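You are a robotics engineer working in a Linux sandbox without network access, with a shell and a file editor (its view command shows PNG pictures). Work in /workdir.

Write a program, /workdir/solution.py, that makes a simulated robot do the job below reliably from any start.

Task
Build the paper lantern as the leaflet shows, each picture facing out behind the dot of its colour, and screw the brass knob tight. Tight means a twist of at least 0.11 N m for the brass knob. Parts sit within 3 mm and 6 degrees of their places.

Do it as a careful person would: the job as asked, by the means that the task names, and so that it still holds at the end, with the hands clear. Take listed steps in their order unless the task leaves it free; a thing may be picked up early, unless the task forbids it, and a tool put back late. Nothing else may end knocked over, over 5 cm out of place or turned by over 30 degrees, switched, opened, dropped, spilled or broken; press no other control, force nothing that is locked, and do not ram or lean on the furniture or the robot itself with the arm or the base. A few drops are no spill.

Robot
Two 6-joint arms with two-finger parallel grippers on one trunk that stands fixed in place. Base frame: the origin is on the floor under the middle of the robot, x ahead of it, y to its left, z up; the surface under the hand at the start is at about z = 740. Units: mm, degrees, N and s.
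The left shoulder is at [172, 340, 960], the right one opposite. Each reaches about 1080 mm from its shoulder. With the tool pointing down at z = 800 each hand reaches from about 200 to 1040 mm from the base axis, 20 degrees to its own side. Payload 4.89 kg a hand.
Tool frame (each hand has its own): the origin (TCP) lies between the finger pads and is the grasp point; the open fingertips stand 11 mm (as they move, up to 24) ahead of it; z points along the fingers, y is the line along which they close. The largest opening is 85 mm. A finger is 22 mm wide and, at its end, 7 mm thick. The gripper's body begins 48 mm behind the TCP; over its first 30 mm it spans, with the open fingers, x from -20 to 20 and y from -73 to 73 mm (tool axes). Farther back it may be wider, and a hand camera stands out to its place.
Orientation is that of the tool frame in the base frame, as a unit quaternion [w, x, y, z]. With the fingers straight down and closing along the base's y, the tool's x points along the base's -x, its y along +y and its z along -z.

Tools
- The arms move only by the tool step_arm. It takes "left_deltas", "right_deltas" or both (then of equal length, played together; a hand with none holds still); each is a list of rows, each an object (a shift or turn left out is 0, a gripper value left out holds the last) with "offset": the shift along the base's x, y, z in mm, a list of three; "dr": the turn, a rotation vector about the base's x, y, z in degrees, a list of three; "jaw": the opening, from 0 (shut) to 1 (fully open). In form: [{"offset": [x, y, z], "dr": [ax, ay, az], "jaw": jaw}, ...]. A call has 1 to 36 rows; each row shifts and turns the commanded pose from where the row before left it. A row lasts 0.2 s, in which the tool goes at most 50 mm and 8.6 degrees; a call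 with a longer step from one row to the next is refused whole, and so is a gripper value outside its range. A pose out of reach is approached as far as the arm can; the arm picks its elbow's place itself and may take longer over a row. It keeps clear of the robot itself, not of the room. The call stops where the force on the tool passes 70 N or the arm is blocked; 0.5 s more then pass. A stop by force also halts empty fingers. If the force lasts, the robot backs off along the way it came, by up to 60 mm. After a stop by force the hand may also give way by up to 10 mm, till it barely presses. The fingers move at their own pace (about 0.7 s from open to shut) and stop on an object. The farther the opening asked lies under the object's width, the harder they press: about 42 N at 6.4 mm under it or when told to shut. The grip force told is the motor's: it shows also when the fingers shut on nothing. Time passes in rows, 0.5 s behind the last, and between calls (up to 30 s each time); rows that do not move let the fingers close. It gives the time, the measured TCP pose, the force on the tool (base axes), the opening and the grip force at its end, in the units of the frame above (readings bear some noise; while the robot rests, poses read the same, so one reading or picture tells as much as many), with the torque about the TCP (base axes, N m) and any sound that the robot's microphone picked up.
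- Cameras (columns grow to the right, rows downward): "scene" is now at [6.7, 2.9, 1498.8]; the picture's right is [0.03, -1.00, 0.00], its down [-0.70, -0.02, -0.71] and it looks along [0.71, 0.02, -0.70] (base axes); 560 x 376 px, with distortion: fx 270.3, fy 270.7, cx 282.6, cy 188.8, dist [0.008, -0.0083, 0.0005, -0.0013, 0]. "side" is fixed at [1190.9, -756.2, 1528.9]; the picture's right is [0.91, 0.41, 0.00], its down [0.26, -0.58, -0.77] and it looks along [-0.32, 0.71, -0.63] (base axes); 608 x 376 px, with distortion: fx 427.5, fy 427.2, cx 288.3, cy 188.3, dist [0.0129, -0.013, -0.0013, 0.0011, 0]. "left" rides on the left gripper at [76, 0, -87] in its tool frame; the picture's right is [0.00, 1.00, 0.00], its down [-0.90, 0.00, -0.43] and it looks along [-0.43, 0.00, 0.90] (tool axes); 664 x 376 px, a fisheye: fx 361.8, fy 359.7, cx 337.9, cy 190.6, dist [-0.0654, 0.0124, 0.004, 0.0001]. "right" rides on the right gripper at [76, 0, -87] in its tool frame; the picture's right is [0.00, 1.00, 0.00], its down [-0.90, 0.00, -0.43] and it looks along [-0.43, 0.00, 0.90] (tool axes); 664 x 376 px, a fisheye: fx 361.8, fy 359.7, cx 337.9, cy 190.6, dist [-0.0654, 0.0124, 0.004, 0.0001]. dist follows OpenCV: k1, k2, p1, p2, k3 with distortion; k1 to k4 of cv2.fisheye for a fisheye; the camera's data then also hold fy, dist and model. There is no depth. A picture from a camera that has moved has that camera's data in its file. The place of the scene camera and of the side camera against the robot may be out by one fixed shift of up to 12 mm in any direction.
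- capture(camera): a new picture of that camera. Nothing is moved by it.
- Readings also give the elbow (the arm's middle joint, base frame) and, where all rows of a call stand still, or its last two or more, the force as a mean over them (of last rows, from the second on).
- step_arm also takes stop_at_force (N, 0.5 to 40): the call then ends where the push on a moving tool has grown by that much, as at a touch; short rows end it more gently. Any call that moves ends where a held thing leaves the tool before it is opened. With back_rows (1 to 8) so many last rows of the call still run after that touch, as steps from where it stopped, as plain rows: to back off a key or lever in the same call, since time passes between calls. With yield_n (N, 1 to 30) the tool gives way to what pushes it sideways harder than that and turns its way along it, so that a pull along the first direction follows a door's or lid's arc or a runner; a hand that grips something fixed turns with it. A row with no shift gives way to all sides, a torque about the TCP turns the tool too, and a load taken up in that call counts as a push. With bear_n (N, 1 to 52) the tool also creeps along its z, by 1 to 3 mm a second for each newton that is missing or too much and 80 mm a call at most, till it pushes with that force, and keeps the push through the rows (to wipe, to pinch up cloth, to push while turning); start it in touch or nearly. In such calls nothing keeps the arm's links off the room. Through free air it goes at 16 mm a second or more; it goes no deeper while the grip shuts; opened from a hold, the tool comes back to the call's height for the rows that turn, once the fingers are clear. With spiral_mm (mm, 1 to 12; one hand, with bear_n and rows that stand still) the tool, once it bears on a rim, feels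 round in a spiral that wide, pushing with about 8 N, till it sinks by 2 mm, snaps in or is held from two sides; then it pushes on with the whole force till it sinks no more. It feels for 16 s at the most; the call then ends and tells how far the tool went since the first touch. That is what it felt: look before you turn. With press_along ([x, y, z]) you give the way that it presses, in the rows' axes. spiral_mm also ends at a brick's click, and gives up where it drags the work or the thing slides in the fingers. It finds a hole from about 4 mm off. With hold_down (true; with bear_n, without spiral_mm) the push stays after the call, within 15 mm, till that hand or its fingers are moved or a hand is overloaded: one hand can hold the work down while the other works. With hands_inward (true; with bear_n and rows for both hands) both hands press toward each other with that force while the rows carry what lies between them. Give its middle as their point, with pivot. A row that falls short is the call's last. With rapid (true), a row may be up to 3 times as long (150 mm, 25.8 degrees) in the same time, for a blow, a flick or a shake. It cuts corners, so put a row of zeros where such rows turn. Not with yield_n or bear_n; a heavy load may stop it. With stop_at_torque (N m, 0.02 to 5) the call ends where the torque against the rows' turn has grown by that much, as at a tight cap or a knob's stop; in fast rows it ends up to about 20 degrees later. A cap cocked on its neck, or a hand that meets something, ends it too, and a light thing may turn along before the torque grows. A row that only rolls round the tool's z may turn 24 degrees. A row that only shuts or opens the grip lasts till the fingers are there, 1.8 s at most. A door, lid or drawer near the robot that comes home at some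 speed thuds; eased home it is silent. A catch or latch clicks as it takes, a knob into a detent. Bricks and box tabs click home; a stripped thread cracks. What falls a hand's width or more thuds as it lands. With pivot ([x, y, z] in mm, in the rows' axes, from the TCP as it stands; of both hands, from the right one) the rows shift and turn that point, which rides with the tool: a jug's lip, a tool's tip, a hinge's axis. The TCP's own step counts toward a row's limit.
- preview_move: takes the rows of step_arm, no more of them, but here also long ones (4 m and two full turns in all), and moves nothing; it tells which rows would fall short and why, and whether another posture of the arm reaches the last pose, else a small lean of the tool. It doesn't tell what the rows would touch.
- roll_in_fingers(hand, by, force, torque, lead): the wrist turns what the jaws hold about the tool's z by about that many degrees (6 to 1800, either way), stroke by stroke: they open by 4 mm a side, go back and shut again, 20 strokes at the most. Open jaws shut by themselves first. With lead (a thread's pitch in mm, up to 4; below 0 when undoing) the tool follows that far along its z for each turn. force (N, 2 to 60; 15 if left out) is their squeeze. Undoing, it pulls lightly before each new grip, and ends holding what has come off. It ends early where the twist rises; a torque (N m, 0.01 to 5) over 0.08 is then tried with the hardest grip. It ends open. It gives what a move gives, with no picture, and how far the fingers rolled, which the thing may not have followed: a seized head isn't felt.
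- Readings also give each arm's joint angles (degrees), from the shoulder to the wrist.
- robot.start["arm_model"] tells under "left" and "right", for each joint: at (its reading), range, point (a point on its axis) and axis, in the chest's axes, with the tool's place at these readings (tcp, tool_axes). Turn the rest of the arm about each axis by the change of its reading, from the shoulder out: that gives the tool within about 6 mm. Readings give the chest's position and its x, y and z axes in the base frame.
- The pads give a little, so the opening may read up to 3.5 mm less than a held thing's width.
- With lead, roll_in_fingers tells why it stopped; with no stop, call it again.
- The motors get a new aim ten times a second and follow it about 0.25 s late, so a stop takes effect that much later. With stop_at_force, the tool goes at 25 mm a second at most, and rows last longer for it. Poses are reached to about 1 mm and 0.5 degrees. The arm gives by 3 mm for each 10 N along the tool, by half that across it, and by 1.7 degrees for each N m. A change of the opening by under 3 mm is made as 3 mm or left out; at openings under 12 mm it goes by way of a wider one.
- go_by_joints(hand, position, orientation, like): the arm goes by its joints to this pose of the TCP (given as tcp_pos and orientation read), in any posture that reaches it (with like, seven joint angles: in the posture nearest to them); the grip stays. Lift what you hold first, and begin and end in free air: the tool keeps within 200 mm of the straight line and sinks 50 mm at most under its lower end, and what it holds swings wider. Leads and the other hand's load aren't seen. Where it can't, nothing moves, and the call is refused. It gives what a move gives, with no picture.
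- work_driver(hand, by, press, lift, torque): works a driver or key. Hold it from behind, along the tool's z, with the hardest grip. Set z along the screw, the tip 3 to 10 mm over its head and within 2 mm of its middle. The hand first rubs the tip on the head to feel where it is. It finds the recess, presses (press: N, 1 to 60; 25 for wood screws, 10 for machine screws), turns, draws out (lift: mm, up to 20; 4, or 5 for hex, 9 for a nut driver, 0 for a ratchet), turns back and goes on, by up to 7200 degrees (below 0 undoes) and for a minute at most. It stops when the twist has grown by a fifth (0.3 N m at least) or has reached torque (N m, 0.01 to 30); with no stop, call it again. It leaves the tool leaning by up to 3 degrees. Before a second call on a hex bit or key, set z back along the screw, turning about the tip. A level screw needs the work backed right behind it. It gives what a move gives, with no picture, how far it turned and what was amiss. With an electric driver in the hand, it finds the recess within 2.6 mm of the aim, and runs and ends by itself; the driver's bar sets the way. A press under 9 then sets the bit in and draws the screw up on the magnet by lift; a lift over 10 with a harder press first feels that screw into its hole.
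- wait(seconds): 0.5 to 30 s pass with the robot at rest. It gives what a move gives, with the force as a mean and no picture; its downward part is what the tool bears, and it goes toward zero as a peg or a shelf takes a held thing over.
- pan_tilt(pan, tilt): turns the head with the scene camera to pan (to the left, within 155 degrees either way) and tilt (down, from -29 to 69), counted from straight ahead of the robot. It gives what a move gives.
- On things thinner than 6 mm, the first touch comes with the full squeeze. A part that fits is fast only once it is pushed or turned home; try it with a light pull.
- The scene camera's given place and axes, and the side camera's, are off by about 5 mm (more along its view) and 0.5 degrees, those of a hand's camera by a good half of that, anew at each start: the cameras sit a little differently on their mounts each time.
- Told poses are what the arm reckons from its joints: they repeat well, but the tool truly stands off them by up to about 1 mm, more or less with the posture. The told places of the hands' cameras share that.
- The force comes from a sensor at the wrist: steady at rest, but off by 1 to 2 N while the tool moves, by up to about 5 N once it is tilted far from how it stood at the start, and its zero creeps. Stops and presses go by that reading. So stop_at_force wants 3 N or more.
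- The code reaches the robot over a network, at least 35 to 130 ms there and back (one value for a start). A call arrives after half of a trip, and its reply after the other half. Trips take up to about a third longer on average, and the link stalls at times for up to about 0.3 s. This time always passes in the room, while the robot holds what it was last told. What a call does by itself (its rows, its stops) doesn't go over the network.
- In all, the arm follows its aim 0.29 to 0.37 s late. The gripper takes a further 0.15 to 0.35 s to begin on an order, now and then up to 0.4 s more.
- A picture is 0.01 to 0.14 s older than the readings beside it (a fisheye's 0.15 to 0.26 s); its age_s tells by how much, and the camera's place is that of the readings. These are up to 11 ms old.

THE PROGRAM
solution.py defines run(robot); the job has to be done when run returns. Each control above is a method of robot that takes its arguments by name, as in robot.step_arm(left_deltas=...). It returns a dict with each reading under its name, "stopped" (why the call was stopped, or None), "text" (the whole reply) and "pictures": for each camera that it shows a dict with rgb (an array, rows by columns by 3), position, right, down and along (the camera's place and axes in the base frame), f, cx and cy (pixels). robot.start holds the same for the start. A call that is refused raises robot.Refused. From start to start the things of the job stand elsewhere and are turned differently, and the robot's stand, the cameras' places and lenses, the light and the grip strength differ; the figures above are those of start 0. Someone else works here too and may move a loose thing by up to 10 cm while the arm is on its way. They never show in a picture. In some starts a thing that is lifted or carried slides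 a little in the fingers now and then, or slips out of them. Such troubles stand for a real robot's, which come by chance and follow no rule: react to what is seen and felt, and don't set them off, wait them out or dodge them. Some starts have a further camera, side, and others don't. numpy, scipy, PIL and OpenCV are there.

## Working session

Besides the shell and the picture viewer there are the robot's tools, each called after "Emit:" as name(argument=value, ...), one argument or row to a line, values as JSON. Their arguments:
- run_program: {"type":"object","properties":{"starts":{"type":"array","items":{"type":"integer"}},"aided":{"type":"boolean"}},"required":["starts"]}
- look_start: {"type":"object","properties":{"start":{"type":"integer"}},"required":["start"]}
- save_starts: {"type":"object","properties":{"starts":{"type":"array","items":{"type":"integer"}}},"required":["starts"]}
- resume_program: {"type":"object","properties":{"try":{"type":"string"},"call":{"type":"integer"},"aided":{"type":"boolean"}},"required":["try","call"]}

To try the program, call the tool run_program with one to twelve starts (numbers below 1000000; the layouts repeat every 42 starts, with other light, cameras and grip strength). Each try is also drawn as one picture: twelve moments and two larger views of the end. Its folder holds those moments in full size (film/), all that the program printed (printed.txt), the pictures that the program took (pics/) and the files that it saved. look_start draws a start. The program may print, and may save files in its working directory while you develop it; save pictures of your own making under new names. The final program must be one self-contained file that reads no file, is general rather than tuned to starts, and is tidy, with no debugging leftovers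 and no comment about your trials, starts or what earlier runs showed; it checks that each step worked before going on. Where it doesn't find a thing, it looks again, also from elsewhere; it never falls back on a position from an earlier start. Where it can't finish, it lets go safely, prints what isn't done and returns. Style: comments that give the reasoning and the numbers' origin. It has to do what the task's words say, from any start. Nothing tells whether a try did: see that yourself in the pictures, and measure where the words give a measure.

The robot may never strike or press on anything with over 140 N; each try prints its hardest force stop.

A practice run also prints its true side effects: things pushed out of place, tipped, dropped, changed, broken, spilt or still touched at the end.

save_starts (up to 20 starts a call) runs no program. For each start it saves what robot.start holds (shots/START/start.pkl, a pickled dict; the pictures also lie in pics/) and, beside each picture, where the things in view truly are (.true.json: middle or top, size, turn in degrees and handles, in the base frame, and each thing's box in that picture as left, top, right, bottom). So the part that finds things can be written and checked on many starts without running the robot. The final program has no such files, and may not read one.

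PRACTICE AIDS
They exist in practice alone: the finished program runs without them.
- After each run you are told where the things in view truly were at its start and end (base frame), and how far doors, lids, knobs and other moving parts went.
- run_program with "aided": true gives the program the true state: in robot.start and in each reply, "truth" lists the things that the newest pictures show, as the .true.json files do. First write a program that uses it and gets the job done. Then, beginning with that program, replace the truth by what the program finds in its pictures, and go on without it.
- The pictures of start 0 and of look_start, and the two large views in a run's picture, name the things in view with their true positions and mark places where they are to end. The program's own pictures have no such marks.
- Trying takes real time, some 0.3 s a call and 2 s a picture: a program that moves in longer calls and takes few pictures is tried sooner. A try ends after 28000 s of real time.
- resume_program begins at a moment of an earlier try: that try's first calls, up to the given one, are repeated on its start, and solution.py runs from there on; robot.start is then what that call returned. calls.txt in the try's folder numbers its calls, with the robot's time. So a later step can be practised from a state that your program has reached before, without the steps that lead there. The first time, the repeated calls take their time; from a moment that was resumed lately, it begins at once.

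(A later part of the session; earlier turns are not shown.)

```bash
cd /workdir/dev; cat src/50_bench.py src/60_grips.py
```

```text
# ----------------------------------------------------------------------------
# The hands, and what is known to stand on the table
# ----------------------------------------------------------------------------

OPEN = 85.0
LOW_THINGS = TABLE + 55  # free travel stays above this, so a small part that was moved unseen is not hit


class Lost(Trouble):
    """A part is not in the fingers, or not where it was last seen."""


class Hand:
    """An arm with its gripper and camera, and their latest readings."""

    def __init__(self, robot, name):
        self.robot, self.name, self.arm = robot, name, Arm(name)
        # The told poses are off: the camera's on its mount, the arm's as a whole, and with its posture.
        self.camera_error, self.arm_error, self.correction = np.eye(4), np.eye(4), np.eye(4)
        self.parking = shift(330, 430 * self.arm.side, 1130) @ fingers_down()  # high up beside the trunk
        self.load, self.grip = None, None  # the thing in the fingers, and the tool's pose in its frame
        self.read(robot.start)

    def read(self, reply):
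        w, x, y, z = reply[f"{self.name}_orientation"]
        self.told = shift(*reply[f"{self.name}_tcp_pos"])
        self.told[:3, :3] = Rotation.from_quat([x, y, z, w]).as_matrix()
        self.joints = np.delete(reply[f"{self.name}_joint angles"], 2)
        self.gap = reply[f"{self.name}_finger_gap"]
        self.torque = np.array(reply[f"{self.name}_wrist_torque"])

    @property
    def pose(self):
        return self.correction @ self.arm_error @ self.told

    def play(self, rows, **options):
        """Run rows in calls of the greatest length; gives why they were stopped, or None."""
        for first in range(0, len(rows), 36):
            reply = self.robot.step_arm(**{f"{self.name}_deltas": rows[first:first + 36]}, **options)
            self.read(reply)
            if self.load:
                self.load.pose = self.pose @ inv(self.grip)
                if not self.holds(self.load):
                    thing, self.load = self.load, None
                    raise Lost(f"the {thing.name} has left the fingers")
            if reply["stopped"]:
                return reply["stopped"]
        return None

    def holds(self, thing):
        """Whether the opening is the thing's width; the pads give by up to 3.5 mm."""
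        return -min(3.8, thing.kind.width / 2) < self.gap - thing.kind.width < 2.5

    def rows(self, poses, step=45.0, angle=8.0):
        """Rows that lead through the poses; they start from the measured pose, which takes out its error."""
        rows = []
        for A, B in zip([self.pose, *poses], poses):
            count = int(max(np.divide(apart(A, B), (step, angle)))) + 1
            rows += [{"offset": list((B[:3, 3] - A[:3, 3]) / count), "dr": list(rotvec(B @ inv(A)) / count)}
                     for _ in range(count)]
        return rows

    def move(self, *poses, step=45.0, opening=None):
        """Go through free air, and come to rest for a picture."""
        rows = self.rows(poses, step) + [{}, {}]
        if opening is not None:
            rows[0]["jaw"] = opening / OPEN
        stopped = self.play(rows)
        if stopped or apart(self.pose, poses[-1])[0] > 12:
            raise Trouble(f"the {self.name} arm did not get through: {stopped}")

    def feel(self, T, step, force):
        """Go straight to a pose unless something is touched; gives whether it was."""
        return bool(self.play(self.rows([T], step, 2.0) + [{}], stop_at_force=force))

    def rise(self, by):
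        """Go straight up, as far as the arm can."""
        while by > 0 and self.arm.joints(shift(z=by) @ self.pose, 3.0) is None:
            by = max(by - 5, 0)
        self.move(shift(z=by) @ self.pose, step=12)

    def jaw(self, opening):
        self.play([{"jaw": opening / OPEN}])

    def look(self):
        return View(self.robot.capture(camera=self.name)["pictures"][self.name], self)

    def balls(self, opening=0.0):
        load = [filling(self.load.kind, inv(self.grip))] if self.load else []
        return np.concatenate([hand_balls(max(self.gap, opening)), *load])


def filling(kind, pose):
    """Balls that fill a thing of this kind at this pose."""
    return np.concatenate([np.c_[apply(pose @ T, balls[:, :3]), balls[:, 3]]
                           for T, half, _ in kind.solids for balls in [box_balls(half)]])


# Where a thing can be put: its pose there, how deep it sinks into the fit, and the things that form the fit.
Place = collections.namedtuple("Place", "pose entry supports")


class Thing:
    def __init__(self, kind, pose, place=None):
        self.kind, self.pose, self.name = kind, pose, kind.name
        self.place = place or Place(pose, 0.0, ())
        self.faint = 0.0  # so much less is asked of its edges where they have proved hard to see

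    def rest_in(self, place):
        self.pose, self.place = place.pose, place
        if tilt_of(place.pose) < 45:
            self.kind = self.kind.upright

    @property
    def whereabouts(self):
        """Its place, with the pose in which it was last seen."""
        return self.place._replace(pose=self.pose)

    @property
    def solids(self):
        return [(self.pose @ T, half, is_round) for T, half, is_round in self.kind.solids]

    @property
    def blocks(self):
        return [(self.pose @ T, half) for T, half in self.kind.shape.blocks]

    @property
    def heights(self):
        """Its lowest and its highest point."""
        z = [apply(T, CORNERS * half)[:, 2] for T, half, _ in self.solids]
        return np.min(z), np.max(z)


def slab(top):
    return cuboid(750, 900, 0, top, x=950)


def aimed(point, distance, heading, lean, sideways=0.0):
    """The tool pose from which the camera sees a point at that distance, in the middle or so far aside."""
    T = fingers_down(heading, lean)
    return shift(*point - apply(T @ CAMERA_MOUNT @ turn(y=sideways), (0, 0, distance))) @ T


class Bench:
    """The two hands and the things round them. One hand works while the other is parked."""

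    def __init__(self, robot):
        self.hands = [Hand(robot, "left"), Hand(robot, "right")]
        self.things = []
        self.area, self.walls = None, []  # of the table, and beside it
        self.unknown = []  # solids that stand for what has not been looked at yet
        self.views = []  # the pictures of the table as it was found

    def all(self, *kinds):
        return [thing for thing in self.things if thing.kind in kinds]

    def blocks(self, *without):
        return [block for thing in self.things if thing not in without for block in thing.blocks]

    def room(self, hand, *without, floor=TABLE - 1.5):
        other = self.hands[hand is self.hands[0]]
        solids = [solid for thing in self.things if thing not in without for solid in thing.solids]
        return Room([slab(floor), *self.walls, *self.unknown, *solids],
                    other.arm.balls(other.arm.joints(other.parking), hand_balls(OPEN))[0])

    def way(self, hand, T, opening=0.0):
        """Tool poses along a free way to T, or None. It leaves and enters tight spots from straight above."""
        room, balls = self.room(hand, hand.load, floor=LOW_THINGS), hand.balls(opening)
        up = way_up(hand.arm, hand.pose, balls, room) or [hand.joints]
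        down = way_up(hand.arm, T, balls, room)[::-1]
        across = find_path(hand.arm, up[-1], down[0], balls, room) if down else None
        if across is None:
            return None
        corners, poses = up + across + down[1:], []
        for a, b in zip(corners, corners[1:]):
            distance, angle = apart(*hand.arm.forward([a, b])[0])
            count = int(max(np.abs(b - a).max() / 7, distance / 38, angle / 7)) + 2
            poses += list(hand.arm.forward(np.linspace(a, b, count))[0][1:])
        return poses[:-1] + [T]

    def park(self, hand):
        if apart(hand.pose, hand.parking)[0] > 20:
            way = self.way(hand, hand.parking)
            if way is None:
                raise Trouble(f"the {hand.name} arm finds no free way back")
            hand.move(*way)

    def travel(self, hand, T, opening=None):
        """Take a hand to a pose round all that is known; gives whether there was a way."""
        self.park(self.hands[hand is self.hands[0]])
        hand.correction = np.eye(4)
        way = self.way(hand, T, opening or 0.0)
        if way:
            hand.move(*way, opening=opening)
        return bool(way)

    def viewpoints(self, hand, poses):
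        """Those of the poses that the open hand reaches with room to spare."""
        reached = [(T, q) for T in poses for q in [hand.arm.joints(T)] if q is not None]
        if not reached:
            return []
        balls = hand.arm.balls([q for _, q in reached], hand_balls(OPEN))
        gaps = self.room(hand, floor=LOW_THINGS).clearance(balls)
        return [T for (T, _), gap in zip(reached, gaps) if gap > 25]

    def look_at(self, points, normals, distance, *without, tried=()):
        """A picture from where the most of these surface points show most squarely, and not as in those tried."""
        blocks, options = self.blocks(*without), []
        poses = [aimed(points.mean(0), *aim) for aim in itertools.product(
            (distance, 1.3 * distance), range(0, 360, 20), (-40, -25, -10, 5, 20, 35), (-20, 0, 20))]
        for hand in self.hands:
            for T in self.viewpoints(hand, poses):
                camera = T @ CAMERA_MOUNT
                x, y, z = apply(inv(camera), points).T
                # The picture spans about 50 degrees to each side and 29 up and down.
                seen = (abs(x) < z) & (abs(y) < 0.48 * z) & ~hidden(
                    points, camera[:3, 3], blocks + [(T @ B, half) for B, half in finger_blocks(OPEN)])
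                facing = np.clip((unit(camera[:3, 3] - points) * normals).sum(1), 0, 0.7)
                repeats = sum(apart(view.pose, camera)[0] < 0.4 * distance for view in tried)
                effort = 1 + apart(hand.pose, T)[0] / 4000 + apart(hand.pose, T)[1] / 1000 + 10 * repeats
                options.append((np.sum(seen * facing / np.sqrt(abs(z))) / effort, hand, T))
        for _, hand, T in sorted(options, key=lambda option: -option[0])[:20]:
            if self.travel(hand, T, OPEN):
                return hand.look()
        raise Trouble("no camera can be brought to look at " + str(np.round(points.mean(0))))
# ----------------------------------------------------------------------------
# Choosing a hand and a grip
# ----------------------------------------------------------------------------

Grip = collections.namedtuple("Grip", "pose cost blind")
Plan = collections.namedtuple("Plan", "cost hand grip goal place")
NO_PLAN = Plan(np.inf, None, None, None, None)
ROUND, SQUARE = range(0, 360, 20), range(0, 360, 90)


def pinch(width, low, lean):
    """The tool's pose in a thing's frame, with the pads over its axis and their lowest corner at the height low."""
    back = 9.0  # the pads bear this far behind the tips
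    height = low + back * np.cos(np.radians(lean)) + 11 * abs(np.sin(np.radians(lean)))
    return shift(z=height) @ fingers_down(0, lean) @ shift(z=back - fingertip(width))


def handle(kind, width, squeeze, spare, low, headings, most_lean, offsets=(), spots=(np.eye(4),), best_lean=0):
    """The jaws shut to squeeze under the thing's width and open to spare over it.

    A lean or an offset (along the heading, and up) buys reach at some cost. Leaning back hides
    the thing's lower end from the camera, which costs more where it has to be fitted in."""
    kind.width, kind.shut, kind.opening, kind.grips = width, max(width - squeeze, 0), width + spare, []
    for spot, heading, (along, up), lean in itertools.product(spots, headings, [(0, 0), *offsets],
                                                              range(-most_lean, most_lean + 1, 5)):
        pose = inv(kind.rest) @ spot @ turn(z=heading) @ shift(along, 0, up) @ pinch(width, low, lean)
        upright_lean = np.degrees(np.arctan2(-pose[2, 0], -pose[2, 2]))
        kind.grips.append(Grip(pose, ((lean - best_lean) / 20) ** 2 + 3 * abs(along) / kind.radius + up / 2,
                               ((upright_lean - np.clip(upright_lean, 0, most_lean)) / 10) ** 2))


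# The fingers stay above the candle's ring; they take posts and panels by their upper ends,
# the frame by one bar, the lid by its boss and the knob by its collar. With some lean, the
# camera sees the lower end of a post or panel from the side, which tells better if it has slid.
handle(CANDLE, 38, 6, 24, 14, ROUND, 50, [(-6, 0)])
handle(CHIMNEY, 55, 5, 24, 38, ROUND, 50, [(-6, 0)])
handle(POST, 18, 8, 13, 90, SQUARE, 45, best_lean=10)
handle(PANEL, 4.2, 5, 16, 86, (0, 180), 60, [(-12, 0), (12, 0), (-12, 7), (12, 7)], best_lean=15)
handle(FRAME, 22, 8, 20, 1.5, (0, 180), 45, [(-22, 0), (22, 0)], [T @ shift(0, 49) for T in QUARTERS])
handle(LID, 26, 8, 20, 13.5, SQUARE, 50)
handle(KNOB, 24.8, 8, 18, 2, ROUND, 35)
handle(LYING_CANDLE, 38, 6, 24, 5, (0, 180), 55, spots=[shift(9)])
handle(LYING_CHIMNEY, 55, 5, 24, 13, (0, 180), 55, spots=[shift(19)])
handle(FALLEN_POST, 18, 8, 18, 2, (0, 180), 55, spots=[shift(x) for x in (36, 0, -36)])
FALLEN_POST.grips += [grip._replace(pose=T @ grip.pose) for T in (np.eye(4), END_OVER_END) for grip in POST.grips]
handle(LYING_KNOB, 24.8, 8, 18, 2, (), 0)
# On its side the knob is taken from over its tip, with the fingertips a little past its axis. The least angle
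# to that axis, 68 degrees, leaves one corner of each finger 1 mm over the table, and the other about level
# with the knob's underside, so that it will clear the lid's boss.
LYING_KNOB.grips = [Grip(shift(5.4, 0, 9.5) @ fingers_down(180, -angle) @ shift(z=-fingertip(24.8)),
                         abs(angle - 103) / 30, (angle - 68) / 6) for angle in range(68, 135, 5)]


def strain(hand, room, poses, opening):
    """What it costs to stand at these poses with that opening: near the joints' ends, or near other things."""
    joints = [hand.arm.joints(T) for T in poses]
    if any(q is None for q in joints):
        return np.inf
    balls = hand.arm.balls(joints, hand_balls(opening))
    gap = np.min(room.gaps(balls) / np.clip(balls[..., 3] / 12, 1, 4))  # links want more room than fingers
    spare = np.minimum(joints - JOINT_LOW, JOINT_HIGH - joints).min()
    return np.inf if gap < 1 else 6 / gap + 3 * max(1 - spare / 20, 0) ** 2 + abs(joints[0][5]) / 300


def headroom(thing, grip, entry=0.0):
    """How far the tool rises to take its open fingers, or the thing, clear of the place where the thing rests."""
    tips = apply(thing.pose @ grip, [(x, 0, fingertip(thing.kind.opening)) for x in (-11, 11)])[:, 2].min()
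    low, high = thing.heights
    return max(high + 14 - tips, LOW_THINGS + 8 - min(low, tips), entry + 15)


def raised(tool, by):
    """The tool's pose so much higher; where it is tilted to a side, along the pads."""
    return shift(*by * unit(UP - tool[2, 1] * tool[:3, 1])) @ tool


class Planner:
    """Plans for one thing among the others as they stand; each tool pose is judged only once."""

    def __init__(self, bench, thing):
        self.kind, self.known = thing.kind, {}
        self.rooms = {hand: bench.room(hand, thing) for hand in bench.hands}
        self.grips = sorted(thing.kind.grips, key=lambda grip: grip.cost)

    def cost_at(self, hand, pose, grip, entry):
        tool = pose @ grip
        key = hand, entry, *np.round(tool[:3], 2).ravel()
            self.known[key] = np.inf
            if abs(tool[2, 1]) < 0.7 and hand.arm.joints(tool) is not None:
                rise = headroom(Thing(self.kind, pose), grip, entry)
                line = [raised(tool, by) for by in (0, rise, rise / 2, 12)]
                self.known[key] = strain(hand, self.rooms[hand], line, self.kind.opening) + 4 * abs(tool[2, 1])

    def plan(self, start, places, most=np.inf):
        """The least costly hand, grip and goal for a straight lift from a place and a straight descent into another."""
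        best, goals = NO_PLAN, [(place, goal) for place in places for goal in variants(self.kind, place)]
        for (grip, cost, blind), hand in itertools.product(self.grips, self.rooms):
            if cost < most:
                cost += self.cost_at(hand, start.pose, grip, start.entry)
            for place, goal in goals if cost < most else ():
                total = cost + blind * (place.entry > 0)
                if total < most and total + self.cost_at(hand, goal, grip, place.entry) < most:
                    best = Plan(total + self.cost_at(hand, goal, grip, place.entry), hand, grip, goal, place)
                    most = best.cost
        return best


def variants(kind, place):
    """The poses in a place in which a thing of this kind looks the same."""
    period = (kind.upright if tilt_of(place.pose) < 45 else kind).period
    return [yawed(place.pose, angle) for angle in range(0, 360, period or 20)]


def slots_of(holder):
    _, slots, depth = HOLDERS[holder.kind]
    return [Place(holder.pose @ T, depth, (holder,)) for T in slots]


def sockets_of(base):
    return [Place(base.pose @ T, SOCKET_DEPTH, (base,)) for T in SOCKETS]


def free_spots(bench, thing, kind):
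    """Places on the table for a thing in that form, with room round them and well apart from each other."""
    spots = np.array([(x, y, TABLE + 10) for x in range(450, 851, 25) for y in range(-450, 451, 25)], float)
    balls = np.c_[spots, np.zeros(len(spots))][:, None]
    gaps = bench.room(bench.hands[0], thing, floor=0).clearance(balls) - 1.42 * kind.radius
    # Roomy spots at an easy distance from the robot come first, and among those the nearer ones.
    merit = (np.minimum(gaps, 110) - 0.3 * abs(spots[:, 0] - 650)
             - 0.05 * np.linalg.norm(spots - thing.pose[:3, 3], axis=1))
    merit[gaps <= 15], chosen = -np.inf, []
    while len(chosen) < 6 and merit.max() > -np.inf:
        chosen.append(spots[merit.argmax()])
        merit[np.linalg.norm(spots - chosen[-1], axis=1) < 120] = -np.inf
    return [Place(standing(x, y, TABLE, yaw) @ kind.rest, 0.0, ()) for x, y, _ in chosen
            for yaw in range(0, kind.period or 1, 45)]


def stopovers(bench, thing, kind):
    """Places to put a thing down in that form so as to take it anew: free slots and sockets, or free spots of table."""
    if kind not in (POST, PLAIN_POST, PANEL):
        return free_spots(bench, thing, kind)
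    places = [place for holder in bench.all(*HOLDERS) if HOLDERS[holder.kind][0].name == kind.name
              for place in slots_of(holder)] + sockets_of(*bench.all(BASE)) * (kind is not PANEL)
    turns = {POST: QUARTERS, PLAIN_POST: QUARTERS[:1], PANEL: QUARTERS[::2]}[kind]
    return [place._replace(pose=place.pose @ T) for place in places for T in turns
            if all(apart(place.pose, other.pose)[0] > 20 for other in bench.all(POST, PANEL) if other is not thing)]


def choose(bench, thing, seat, later=()):
    """The plan for a thing's next move: to its seat, or to a stopover where that makes it much easier.

    later holds the things that will stand in the lantern by the time this one goes in. What has
    fallen over is first stood up somewhere, so that it goes to its seat in the usual grip."""
    kind, now, start = thing.kind, Planner(bench, thing), thing.whereabouts
    bench.things += later
    then, places = Planner(bench, thing), stopovers(bench, thing, kind)
    seats = [seat] if kind in (kind.upright, LYING_KNOB) else stopovers(bench, thing, kind.upright)
    del bench.things[len(bench.things) - len(later):]
    best = then.plan(start, seats)
    most = best.cost - 6  # a second pick is worth as much as a lean of 50 degrees
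    for place in places:
        second = then.plan(place, seats, most)
        if second.hand:
            first = now.plan(start, [place], most - second.cost)
            if first.hand:
                best, most = first, first.cost + second.cost - 0.5
    return best
```

```bash
cd /workdir/dev; cat src/70_survey.py src/75_watch.py
```

```text
# ----------------------------------------------------------------------------
# Looking over the table
# ----------------------------------------------------------------------------

SURE = 0.27  # things that are well seen score 0.3 to 0.8 in find, look-alikes up to 0.2
# Measured tints of the panels' plain backs, and the hues (angles from that tint) of the dots and pictures.
PLAIN = np.array([0.22, -0.01])
HUES = {"green": 200, "purple": 80, "red": 10, "yellow": -82}


def walls_at(right, left):
    return [cuboid(1500, 100, 0, 2500, y=y) for y in (right - 100, left + 100)]


def overview(bench, aside=0):
    """Pictures from high up that cover the table about twice over, each hand taking its own half."""
    views = []
    for hand in bench.hands:
        # The forearm stands 175 mm farther out than the hand, and a wall may be as near as 590 mm.
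        for x, y, z, lean in ((520, 140, 1120, -10), (730, 140, 1075, -5),
                              (760, 380, 1075, -10), (500, 380, 1110, -10)):
            if bench.travel(hand, shift(x - aside, (y - abs(aside)) * hand.arm.side, z) @ fingers_down(0, lean), OPEN):
                views.append(hand.look())
    return views


def table_area(views):
    """Where the middle of a thing can be: 20 mm within the green top's far edge and ends.

    The floor beyond them has the colour of the holders."""
    x, y = np.meshgrid(np.arange(500.0, 1400, 10), np.arange(-900.0, 901, 10), indexing="ij")
    points, green = np.stack([x.ravel(), y.ravel(), np.full(x.size, TABLE)], -1), np.zeros(x.size, bool)
    for view in views:
        green |= view.shows(points) & (view.shares(points, ["table"]) > 0.5)
    green = green.reshape(x.shape)
    depths, widths = x[green.mean(1) > 0.15, 0], y[0, green.mean(0) > 0.17]
    return 250, depths.max(initial=1000) - 20, widths.min(initial=-560) + 20, widths.max(initial=560) - 20


def cover(things):
    """Boxes that keep the things, with some room round them, out of a search for something else."""
    return [(T, half + 8) for thing in things for T, half, _ in thing.solids]


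def near(bench, pose, reach):
    """The part of the table's area that lies within reach of a pose."""
    low, high = np.reshape(bench.area, (2, 2)).T
    return np.clip(pose[:2, 3] + [[-reach], [reach]], low, high).T.ravel()


def discover(bench, kind):
    """The pose of a thing not yet known. What shows faintly is looked at from nearer, then the table from elsewhere."""
    for attempt, aside in enumerate((-50, 70, 120, None)):
        pose, score = find(kind, bench.views, cover(bench.things), bench.area)
        if kind is LEAFLET:
            score *= 1.5  # it is seen from behind and partly, and nothing else is like it
        elif 0.08 < score < SURE:
            view = bench.look_at(np.array(circle(kind.radius + 20, TABLE + 10, *pose[:2, 3])), UP, 250 + kind.radius)
            pose, score = find(kind, [view], cover(bench.things), near(bench, pose, 40))
        if score > SURE - 0.02 * attempt:
            return pose
        if aside is not None:
            bench.views += overview(bench, aside)
    raise Trouble(f"no {kind.name} is to be seen")


def circle_base(bench, hand, base):
    """Five pictures of the base. The more the tool's turn differs between them, the more they tell."""
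    options = bench.viewpoints(hand, [aimed(apply(base.pose, (0, 0, BASE_TOP)), *aim) for aim in itertools.product(
        (280, 310, 350), range(0, 360, 30), (-20, 0, 20))])
    poses = [min(options, key=lambda T: apart(T, fingers_down())[1] + T[2, 3] / 4)] if options else []
    while 0 < len(poses) < 5:
        poses.append(max(options, key=lambda T: min(min(apart(T, other)[1], 100) + 50 * np.linalg.norm(
            T[:3, 2] - other[:3, 2]) for other in poses) - T[2, 3] / 4))
    return [hand.look() for T in sorted(poses, key=lambda T: hand.arm.joints(T)[5]) if bench.travel(hand, T, OPEN)]


def calibrate(hand, base, views):
    """Measure how the camera sits on the hand from its pictures of the base; gives the base's pose for this arm."""
    sights = []
    for view in views:
        if view.hand is hand and view.shows(apply(base.pose, rectangle(66, 66, BASE_TOP))).all():
            ray = unit(base.pose[:3, 3] - view.pose[:3, 3])
            pose = sweep(BASE.shape, [view], [shift(*depth * ray) @ base.pose @ turn(z=a) for a in range(-4, 5, 2)
                                              for depth in range(-8, 9, 4)], 14)
            for _ in range(2):
                pose, support = refine(BASE.shape, [view], pose, [5, 5, 5, 2, 2, 2], reaches=(4, 3, 2, 1.5))
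            if support > 0.6:
                sights.append((view.told, inv(view.pose) @ pose))
    if len(sights) < 4:
        raise Trouble(f"the {hand.name} camera does not get a good sight of the base")

    def misfits(values):
        """Six values move the camera and six the base. Each misfit is divided by what may be expected of it."""
        rows = [values / [4, 4, 4, 0.4, 0.4, 0.4, 20, 20, 1, 0.1, 0.1, 10]]
        for told, seen in sights:
            error = inv(base.pose @ small_move(values[6:])) @ told @ small_move(values[:6]) @ seen
            rows += [error[:3, 3] / 0.7, rotvec(error) / [0.25, 0.25, 0.1] / (np.linalg.norm(seen[:3, 3]) / 300) ** 2]
        return np.concatenate(rows)

    values = optimize.least_squares(misfits, np.zeros(12), loss="soft_l1").x
    hand.camera_error = small_move(values[:6])
    return base.pose @ shift(*values[6:9]) @ turn(z=values[11])


def colour_at(views, points, normal, blocks):
    """The tint of a flat patch, counted from the plain one, and how well it was seen (1 is a good sight)."""
    total, weight = np.zeros(2), 1e-6
    for view in views:
        facing = unit(view.pose[:3, 3] - points.mean(0)) @ normal
        seen = view.shows(points, blocks)
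        if facing > 0.2 and seen.mean() > 0.3:
            worth = seen.mean() ** 2 * min(facing / 0.5, 1) * 300 / np.linalg.norm(view.pose[:3, 3] - points.mean(0))
            total += worth * (sample(view.tints, view.pixels(points[seen])[None])[0, :, :2].mean(0) - PLAIN)
            weight += worth
    return total / weight, weight


def name_colours(tints):
    """The four colours' names, shared out over four tints so that the hues agree best."""
    hues = np.radians(list(HUES.values()))
    match = unit(np.array(tints)) @ [np.cos(hues), np.sin(hues)]
    return [list(HUES)[k] for k in optimize.linear_sum_assignment(match, maximize=True)[1]]


def read_dots(base, views):
    """For each colour, the turn from the base's x to its dot."""
    tints = [colour_at(views, apply(base.pose @ T, circle(2.5, DOT[2], DOT[0])), UP, [])[0] for T in QUARTERS]
    return dict(zip(name_colours(tints), QUARTERS))


def read_picture(bench, panel, views):
    """Turn a panel's pose so that its picture faces along -y; gives the picture's tint."""
    window = [(x, -2.2, z) for x in range(-30, 31, 4) for z in range(28, 91, 4)]
    faces = [(apply(panel.pose @ T, window), -(panel.pose @ T)[:3, 1]) for T in QUARTERS[::2]]
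    tried = []
    for _ in range(5):
        tints, weights = zip(*(colour_at(views, *face, bench.blocks(panel)) for face in faces))
        # Pictures lie 0.25 and more from the plain tint, backs under 0.08.
        strengths = np.linalg.norm(tints, axis=1)
        front = np.argmax(strengths)
        if strengths[front] > 0.13 and weights[front] > 0.5:
            panel.pose = panel.pose @ QUARTERS[2 * front]
            return tints[front]
        points, normal = faces[front if strengths[front] > 0.13 else np.argmin(weights)]
        tried.append(bench.look_at(points, normal, 250, panel, tried=tried))
        views.append(tried[-1])
    raise Trouble("a panel's picture cannot be made out")


def dark_line(view, face, blocks):
    """For a post's face at +x of this pose: how much darker (log) a line near its middle is, and its width (pixels)."""
    points = apply(face, [[(9, y, z) for y in range(-7, 8)] for z in range(30, 119, 4)])
    seen = view.shows(points.reshape(-1, 3), blocks).reshape(points.shape[:2]).all(1)
    if seen.sum() < 6 or (view.pose[:3, 3] - points[0, 0]) @ face[:3, 0] < 0:
        return 0.0, 0.0
    pixels = view.pixels(points[seen])
    profile = np.median(sample(view.tints, pixels)[..., 2], 0)
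    across = unit(pixels[-1, 7] - pixels[0, 7])[::-1] * [1, -1]
    return (max(min(profile[:k].max(), profile[k + 1:].max()) - profile[k] for k in range(4, 11)),
            np.median(abs((pixels[:, -1] - pixels[:, 0]) @ across)))


def read_grooves(bench, post, views):
    """Turn a post's pose so that its grooves face along x and y. Of two opposite faces just one has a groove."""
    blocks, votes, tried, fresh = bench.blocks(post), np.zeros(4), [], list(views)
    while True:
        for view in fresh:
            pose = sweep(post.kind.shape, [view], [post.pose], 4, blocks)
            pose, support = refine(post.kind.shape, [view], pose, [1, 1, 0, 0, 0, 1], blocks)
            if support > 0.55:
                # Grain makes lines up to 0.24, from close by under 0.15. Most grooves make 0.5 and more.
                darkness, width = np.transpose([dark_line(view, pose @ T, blocks) for T in QUARTERS])
                votes += np.clip((darkness - 0.24) / 0.25, 0, 1) - 0.4 * ((width > 16) & (darkness < 0.15))
        way = votes[:2] - votes[2:]
        if abs(way).min() > 1.1 or len(tried) == 6:
            break
        faces = np.array([post.pose @ T for k, T in enumerate(QUARTERS) if abs(way[k % 2]) <= 1.1])
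        points = np.concatenate([apply(face, [(9.5, 0, z) for z in range(30, 119, 20)]) for face in faces])
        fresh = [bench.look_at(points, np.repeat(faces[:, :3, 0], 5, 0), 210, tried=tried)]
        tried += fresh
        views += fresh
    if abs(way).min() < 0.35:
        raise Trouble("a post's grooves cannot be made out")
    post.kind, post.pose = POST, post.pose @ turn(z=np.degrees(np.arctan2(*np.sign(way)[::-1])) - 45)


def survey(bench):
    """Find every thing, which way the posts and panels face, and the dots; gives the dots."""
    for hand in bench.hands:
        hand.rise(max(1110 - hand.pose[2, 3], 0))
    # Until it is found, the leaflet, 270 mm high, may stand anywhere before the robot.
    bench.unknown, bench.walls = [cuboid(535, 420, TABLE, TABLE + 270, x=765)], walls_at(-590, 590)
    bench.views = overview(bench)
    bench.area = table_area(bench.views)
    bench.walls = walls_at(bench.area[2] - 50, bench.area[3] + 50)  # a wall may stand behind either end of the table
    for kind in (BASE, LEAFLET):
        bench.things.append(Thing(kind, discover(bench, kind)))
    base, leaflet = bench.things
    bench.unknown = [slab(TABLE + 140)]  # no part is taller than a post in its holder
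    close = [view for hand in bench.hands[::-1] for view in circle_base(bench, hand, base)]
    poses = [calibrate(hand, base, close + bench.views) for hand in bench.hands]
    base.pose = between(*poses, 0.5)
    base.pose[2, 3] = TABLE
    base.place = Place(base.pose, 0.0, ())
    for hand, pose in zip(bench.hands, poses):
        hand.arm_error = shift(*(base.pose - pose)[:3, 3])
    leaflet.pose = settle(LEAFLET, bench.views, [leaflet.pose @ turn(z=a) for a in (0, -1, 1)], 8, [])[0]
    for kind, part in ((POST_HOLDER, PLAIN_POST), (PANEL_HOLDER, PANEL), (PANEL_HOLDER, PANEL)):
        holder = Thing(kind, discover(bench, filled(kind, [(part, T) for T in HOLDERS[kind][1]])))
        bench.things += [holder] + [Thing(part, place.pose, place) for place in slots_of(holder)]
    for kind in (FRAME, LID, CANDLE, CHIMNEY, LYING_KNOB):
        bench.things.append(Thing(kind, discover(bench, kind)))
    bench.unknown = []
    views, bench.views = bench.views, []
    for post in bench.all(PLAIN_POST):
        read_grooves(bench, post, views)
    panels = bench.all(PANEL)
    for panel, colour in zip(panels, name_colours([read_picture(bench, panel, views) for panel in panels])):
        panel.name = f"{colour} panel"
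    return read_dots(base, close)
# ----------------------------------------------------------------------------
# Keeping track of things at close range
# ----------------------------------------------------------------------------

SEEN = 0.56  # close up, 0.65 and more of a thing's outline lies on edges; 0.5 at most where it is not there


def group_of(bench, thing):
    """The things that move as one with this one, the leading one first, and the kind that they form."""
    holders = [support for support in thing.place.supports if support.kind in HOLDERS]
    if not holders:
        return [thing], thing.kind
    holder = holders[0]
    parts = [part for part in bench.things if holder in part.place.supports]
    return [holder, *parts], filled(holder.kind, [(part.kind, inv(holder.pose) @ part.pose) for part in parts])


def move_group(group, pose):
    motion = pose @ inv(group[0].pose)
    for thing in group:
        thing.pose = motion @ thing.pose


def confirm(bench, thing, view, reach):
    """Measure the pose of a resting thing anew; raises Lost where the view does not show it there."""
    group, kind = group_of(bench, thing)
    turns = (0, -4, 4) if kind.period and kind.radius < 50 else (0,)
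    pose, support = settle(kind, [view], [yawed(group[0].pose, a) for a in turns], reach, bench.blocks(*group))
    if support > SEEN - thing.faint:
        move_group(group, pose)
    if not (follow(bench, thing, [view]) if len(group) > 1 else support > SEEN - thing.faint):
        raise Lost(f"the {thing.name} is not where it was")


def search(bench, thing):
    """Find a thing that has been moved or has fallen: round its last place first, then all over the table."""
    group, kind = group_of(bench, thing)
    others = [other for other in bench.things if other not in group]
    x, y = group[0].pose[:2, 3]
    reach = 130 + kind.radius  # it may have been moved by 100 mm
    bench.unknown = [cuboid(reach, reach, TABLE, TABLE + np.ptp(thing.heights) + 10, x, y, is_round=True)]
    around = np.array([point for radius in (50, 110) for point in circle(radius, TABLE + 5, x, y)])
    views = []
    for attempt in range(6):
        if attempt < 4:
            views.append(bench.look_at(around, UP, 330, *group, tried=views))
            area = near(bench, group[0].pose, reach)
        else:
            views += overview(bench, 70 * (attempt - 4))
            area = bench.area
        if attempt < 1 + (kind.name == "post"):
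            continue
        if kind.name == "post":
            (pose, score), form = find_post(views, others, area), FALLEN_POST
        else:
            pose, score, form = max(((*find(form, views, cover(others), area), form) for form in kind.forms),
                                    key=lambda option: option[1])
        if score > SURE:
            if apart(group[0].pose, pose)[0] < 6:
                thing.faint += 0.07  # it has not moved at all
            move_group(group, pose)
            if len(group) == 1:
                thing.kind, thing.place = form, Place(pose, 0.0, ())
            bench.unknown = []
            if form is FALLEN_POST:
                tell_ends(bench, thing, views)
            return
    raise Trouble(f"the {thing.name} is nowhere to be seen")


def tell_ends(bench, post, far_views):
    """Measure a fallen post closely, and which end is its foot: the tenon there is 2 mm longer, and blunt."""
    others, blocks, views = [thing for thing in bench.things if thing is not post], bench.blocks(post), []
    ends, area = apply(post.pose, [(-9, 0, 0), (-9, 0, 130)]), near(bench, post.pose @ shift(z=66), 90)
    for count in (3, 5):
        while len(views) < count:
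            views.append(bench.look_at(ends, UP, 210, post, tried=views))
        pose, votes = find_post(far_views + views, others, area)[0], 0.0
        for view in views:
            seen, _ = refine(SHAFT, [view], sweep(SHAFT, [view], [pose], 3, blocks), [1, 1, 2, 0.5, 0.5, 1], blocks)
            kept, flipped = (refine(TENONS, [view], T, [0.2, 0.2, 0.2, 0, 0, 0], blocks, reaches=[1.5])[1]
                             for T in (seen, seen @ END_OVER_END))
            votes += kept - flipped  # about 0.2 in a good picture
        if abs(votes) > 0.3:
            break
    post.pose = pose @ END_OVER_END if votes < 0 else pose


def by_the_base(bench, view):
    """Correct a fresh picture's pose, and with it the hand's, by where it shows the fixed base."""
    hand, (base,) = view.hand, bench.all(BASE)
    seen, _ = refine(BASE.shape, [view], base.pose, [1.2, 1.2, 1, 0.15, 0.15, 0.2], bench.blocks(base),
                     reaches=(4, 3, 2, 1.5))
    view.correction = hand.correction = base.pose @ inv(seen) @ hand.correction
    if hand.load:
        hand.load.pose = hand.pose @ inv(hand.grip)
    return view


def follow(bench, part, views):
    """Measure how a part in a holder or in the lantern has shifted within its play; gives whether it was seen."""
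    spreads = [0.7, 0.7, 0.2, 0.5, 0.5, 2] if part.kind in (POST, PANEL) else [1.5, 1.5, 0.5, 0.5, 0.5, 1.5]
    shape, blocks = part.kind.shape, bench.blocks(part)
    leans = (0, -0.7, 0.7, -1.4, 1.4) if part.kind is PANEL else (0,)
    shifted = sweep(shape, views, [part.pose @ turn(x=a) for a in leans], 5, blocks)
    kept, moved = (refine(shape, views, T, spreads, blocks) for T in (part.pose, shifted))
    pose, support = moved if moved[1] > kept[1] + 0.04 else kept
    seen = support > SEEN - part.faint
    if seen:
        part.pose = pose
    return seen


def stands(bench, part, views):
    """Whether a part is seen in its place in the lantern: in these pictures, or else in up to three from elsewhere."""
    pieces = part.kind.shape.pieces[::7]
    points, normals = apply(part.pose, pieces[:, 0]), unit(pieces[:, 2:].sum(1)) @ part.pose[:3, :3].T
    for _ in range(3):
        if views and follow(bench, part, views[-1:]):
            return True
        views.append(by_the_base(bench, bench.look_at(points, normals, 240, tried=views)))
    return follow(bench, part, views[-1:])


def measure_grip(bench, hand, view):
    """Measure how the held thing sits: it can slide down along the pads and swing between them."""
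    thing, blocks = hand.load, bench.blocks(hand.load)
    shape, pads = thing.kind.shape, hand.pose @ shift(z=fingertip(hand.gap) - 9)
    pose, _ = refine(shape, [view], thing.pose, [0, 0.5, 0, 0.7, 0, 0.7], blocks, pads)
    # The camera looks along the pads, so only the edges that run across the picture tell of a slide.
    points, _, normals, lengths = shape.outline(view, inv(view.pose) @ pose, blocks)
    weights = lengths * normals[:, 1] ** 2
    drops, drifts = np.array(list(itertools.product(np.arange(-2, 15, 0.4), np.arange(-1.5, 1.6, 0.5)))).T
    slides = np.outer(drifts, unit(np.cross(pads[:3, 1], UP))) - np.outer(drops, UP)
    hang = np.linalg.norm((pose - pads)[:3, 3] @ pads[:3, ::2])
    options = []
    for angle in np.arange(-16, 16.1, 0.4):
        swung = pads @ turn(y=angle) @ inv(pads) @ pose
        scores = view.edginess(view.pixels(apply(swung, points) + slides[:, None]), normals) @ weights
        # Its weight pulls the thing down, and keeps what hangs far below the pads from swinging.
        scores *= 1 - 0.008 * abs(drops) - 0.06 * abs(drifts) - (0.004 + 0.0009 * hang) * abs(angle)
        options.append((scores.max(), shift(*slides[scores.argmax()]) @ swung))
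    pose, support = refine(shape, [view], max(options, key=lambda option: option[0])[1], [1, 0.5, 1, 0.7, 1.5, 0.7],
                           blocks, pads)
    if support > 0.45:
        thing.pose, hand.grip = pose, inv(pose) @ hand.pose


def sway(place, before):
    """The level motion that takes a place's mouth along with its supports, from their poses `before`."""
    old, new = [], []
    for support, pose in zip(place.supports, before):
        height = place.pose[2, 3] + place.entry - pose[2, 3]
        corners = rectangle(support.kind.radius, support.kind.radius, height)
        old += list(apply(pose, corners) @ [1, 1j, 0])
        new += list(apply(support.pose, corners) @ [1, 1j, 0])
    middle, moved = np.mean(old), np.mean(new)
    angle = np.angle(np.sum((np.array(new) - moved) * np.conj(np.array(old) - middle)), deg=True)
    return standing(moved.real, moved.imag, 0, angle) @ shift(-middle.real, -middle.imag)
```

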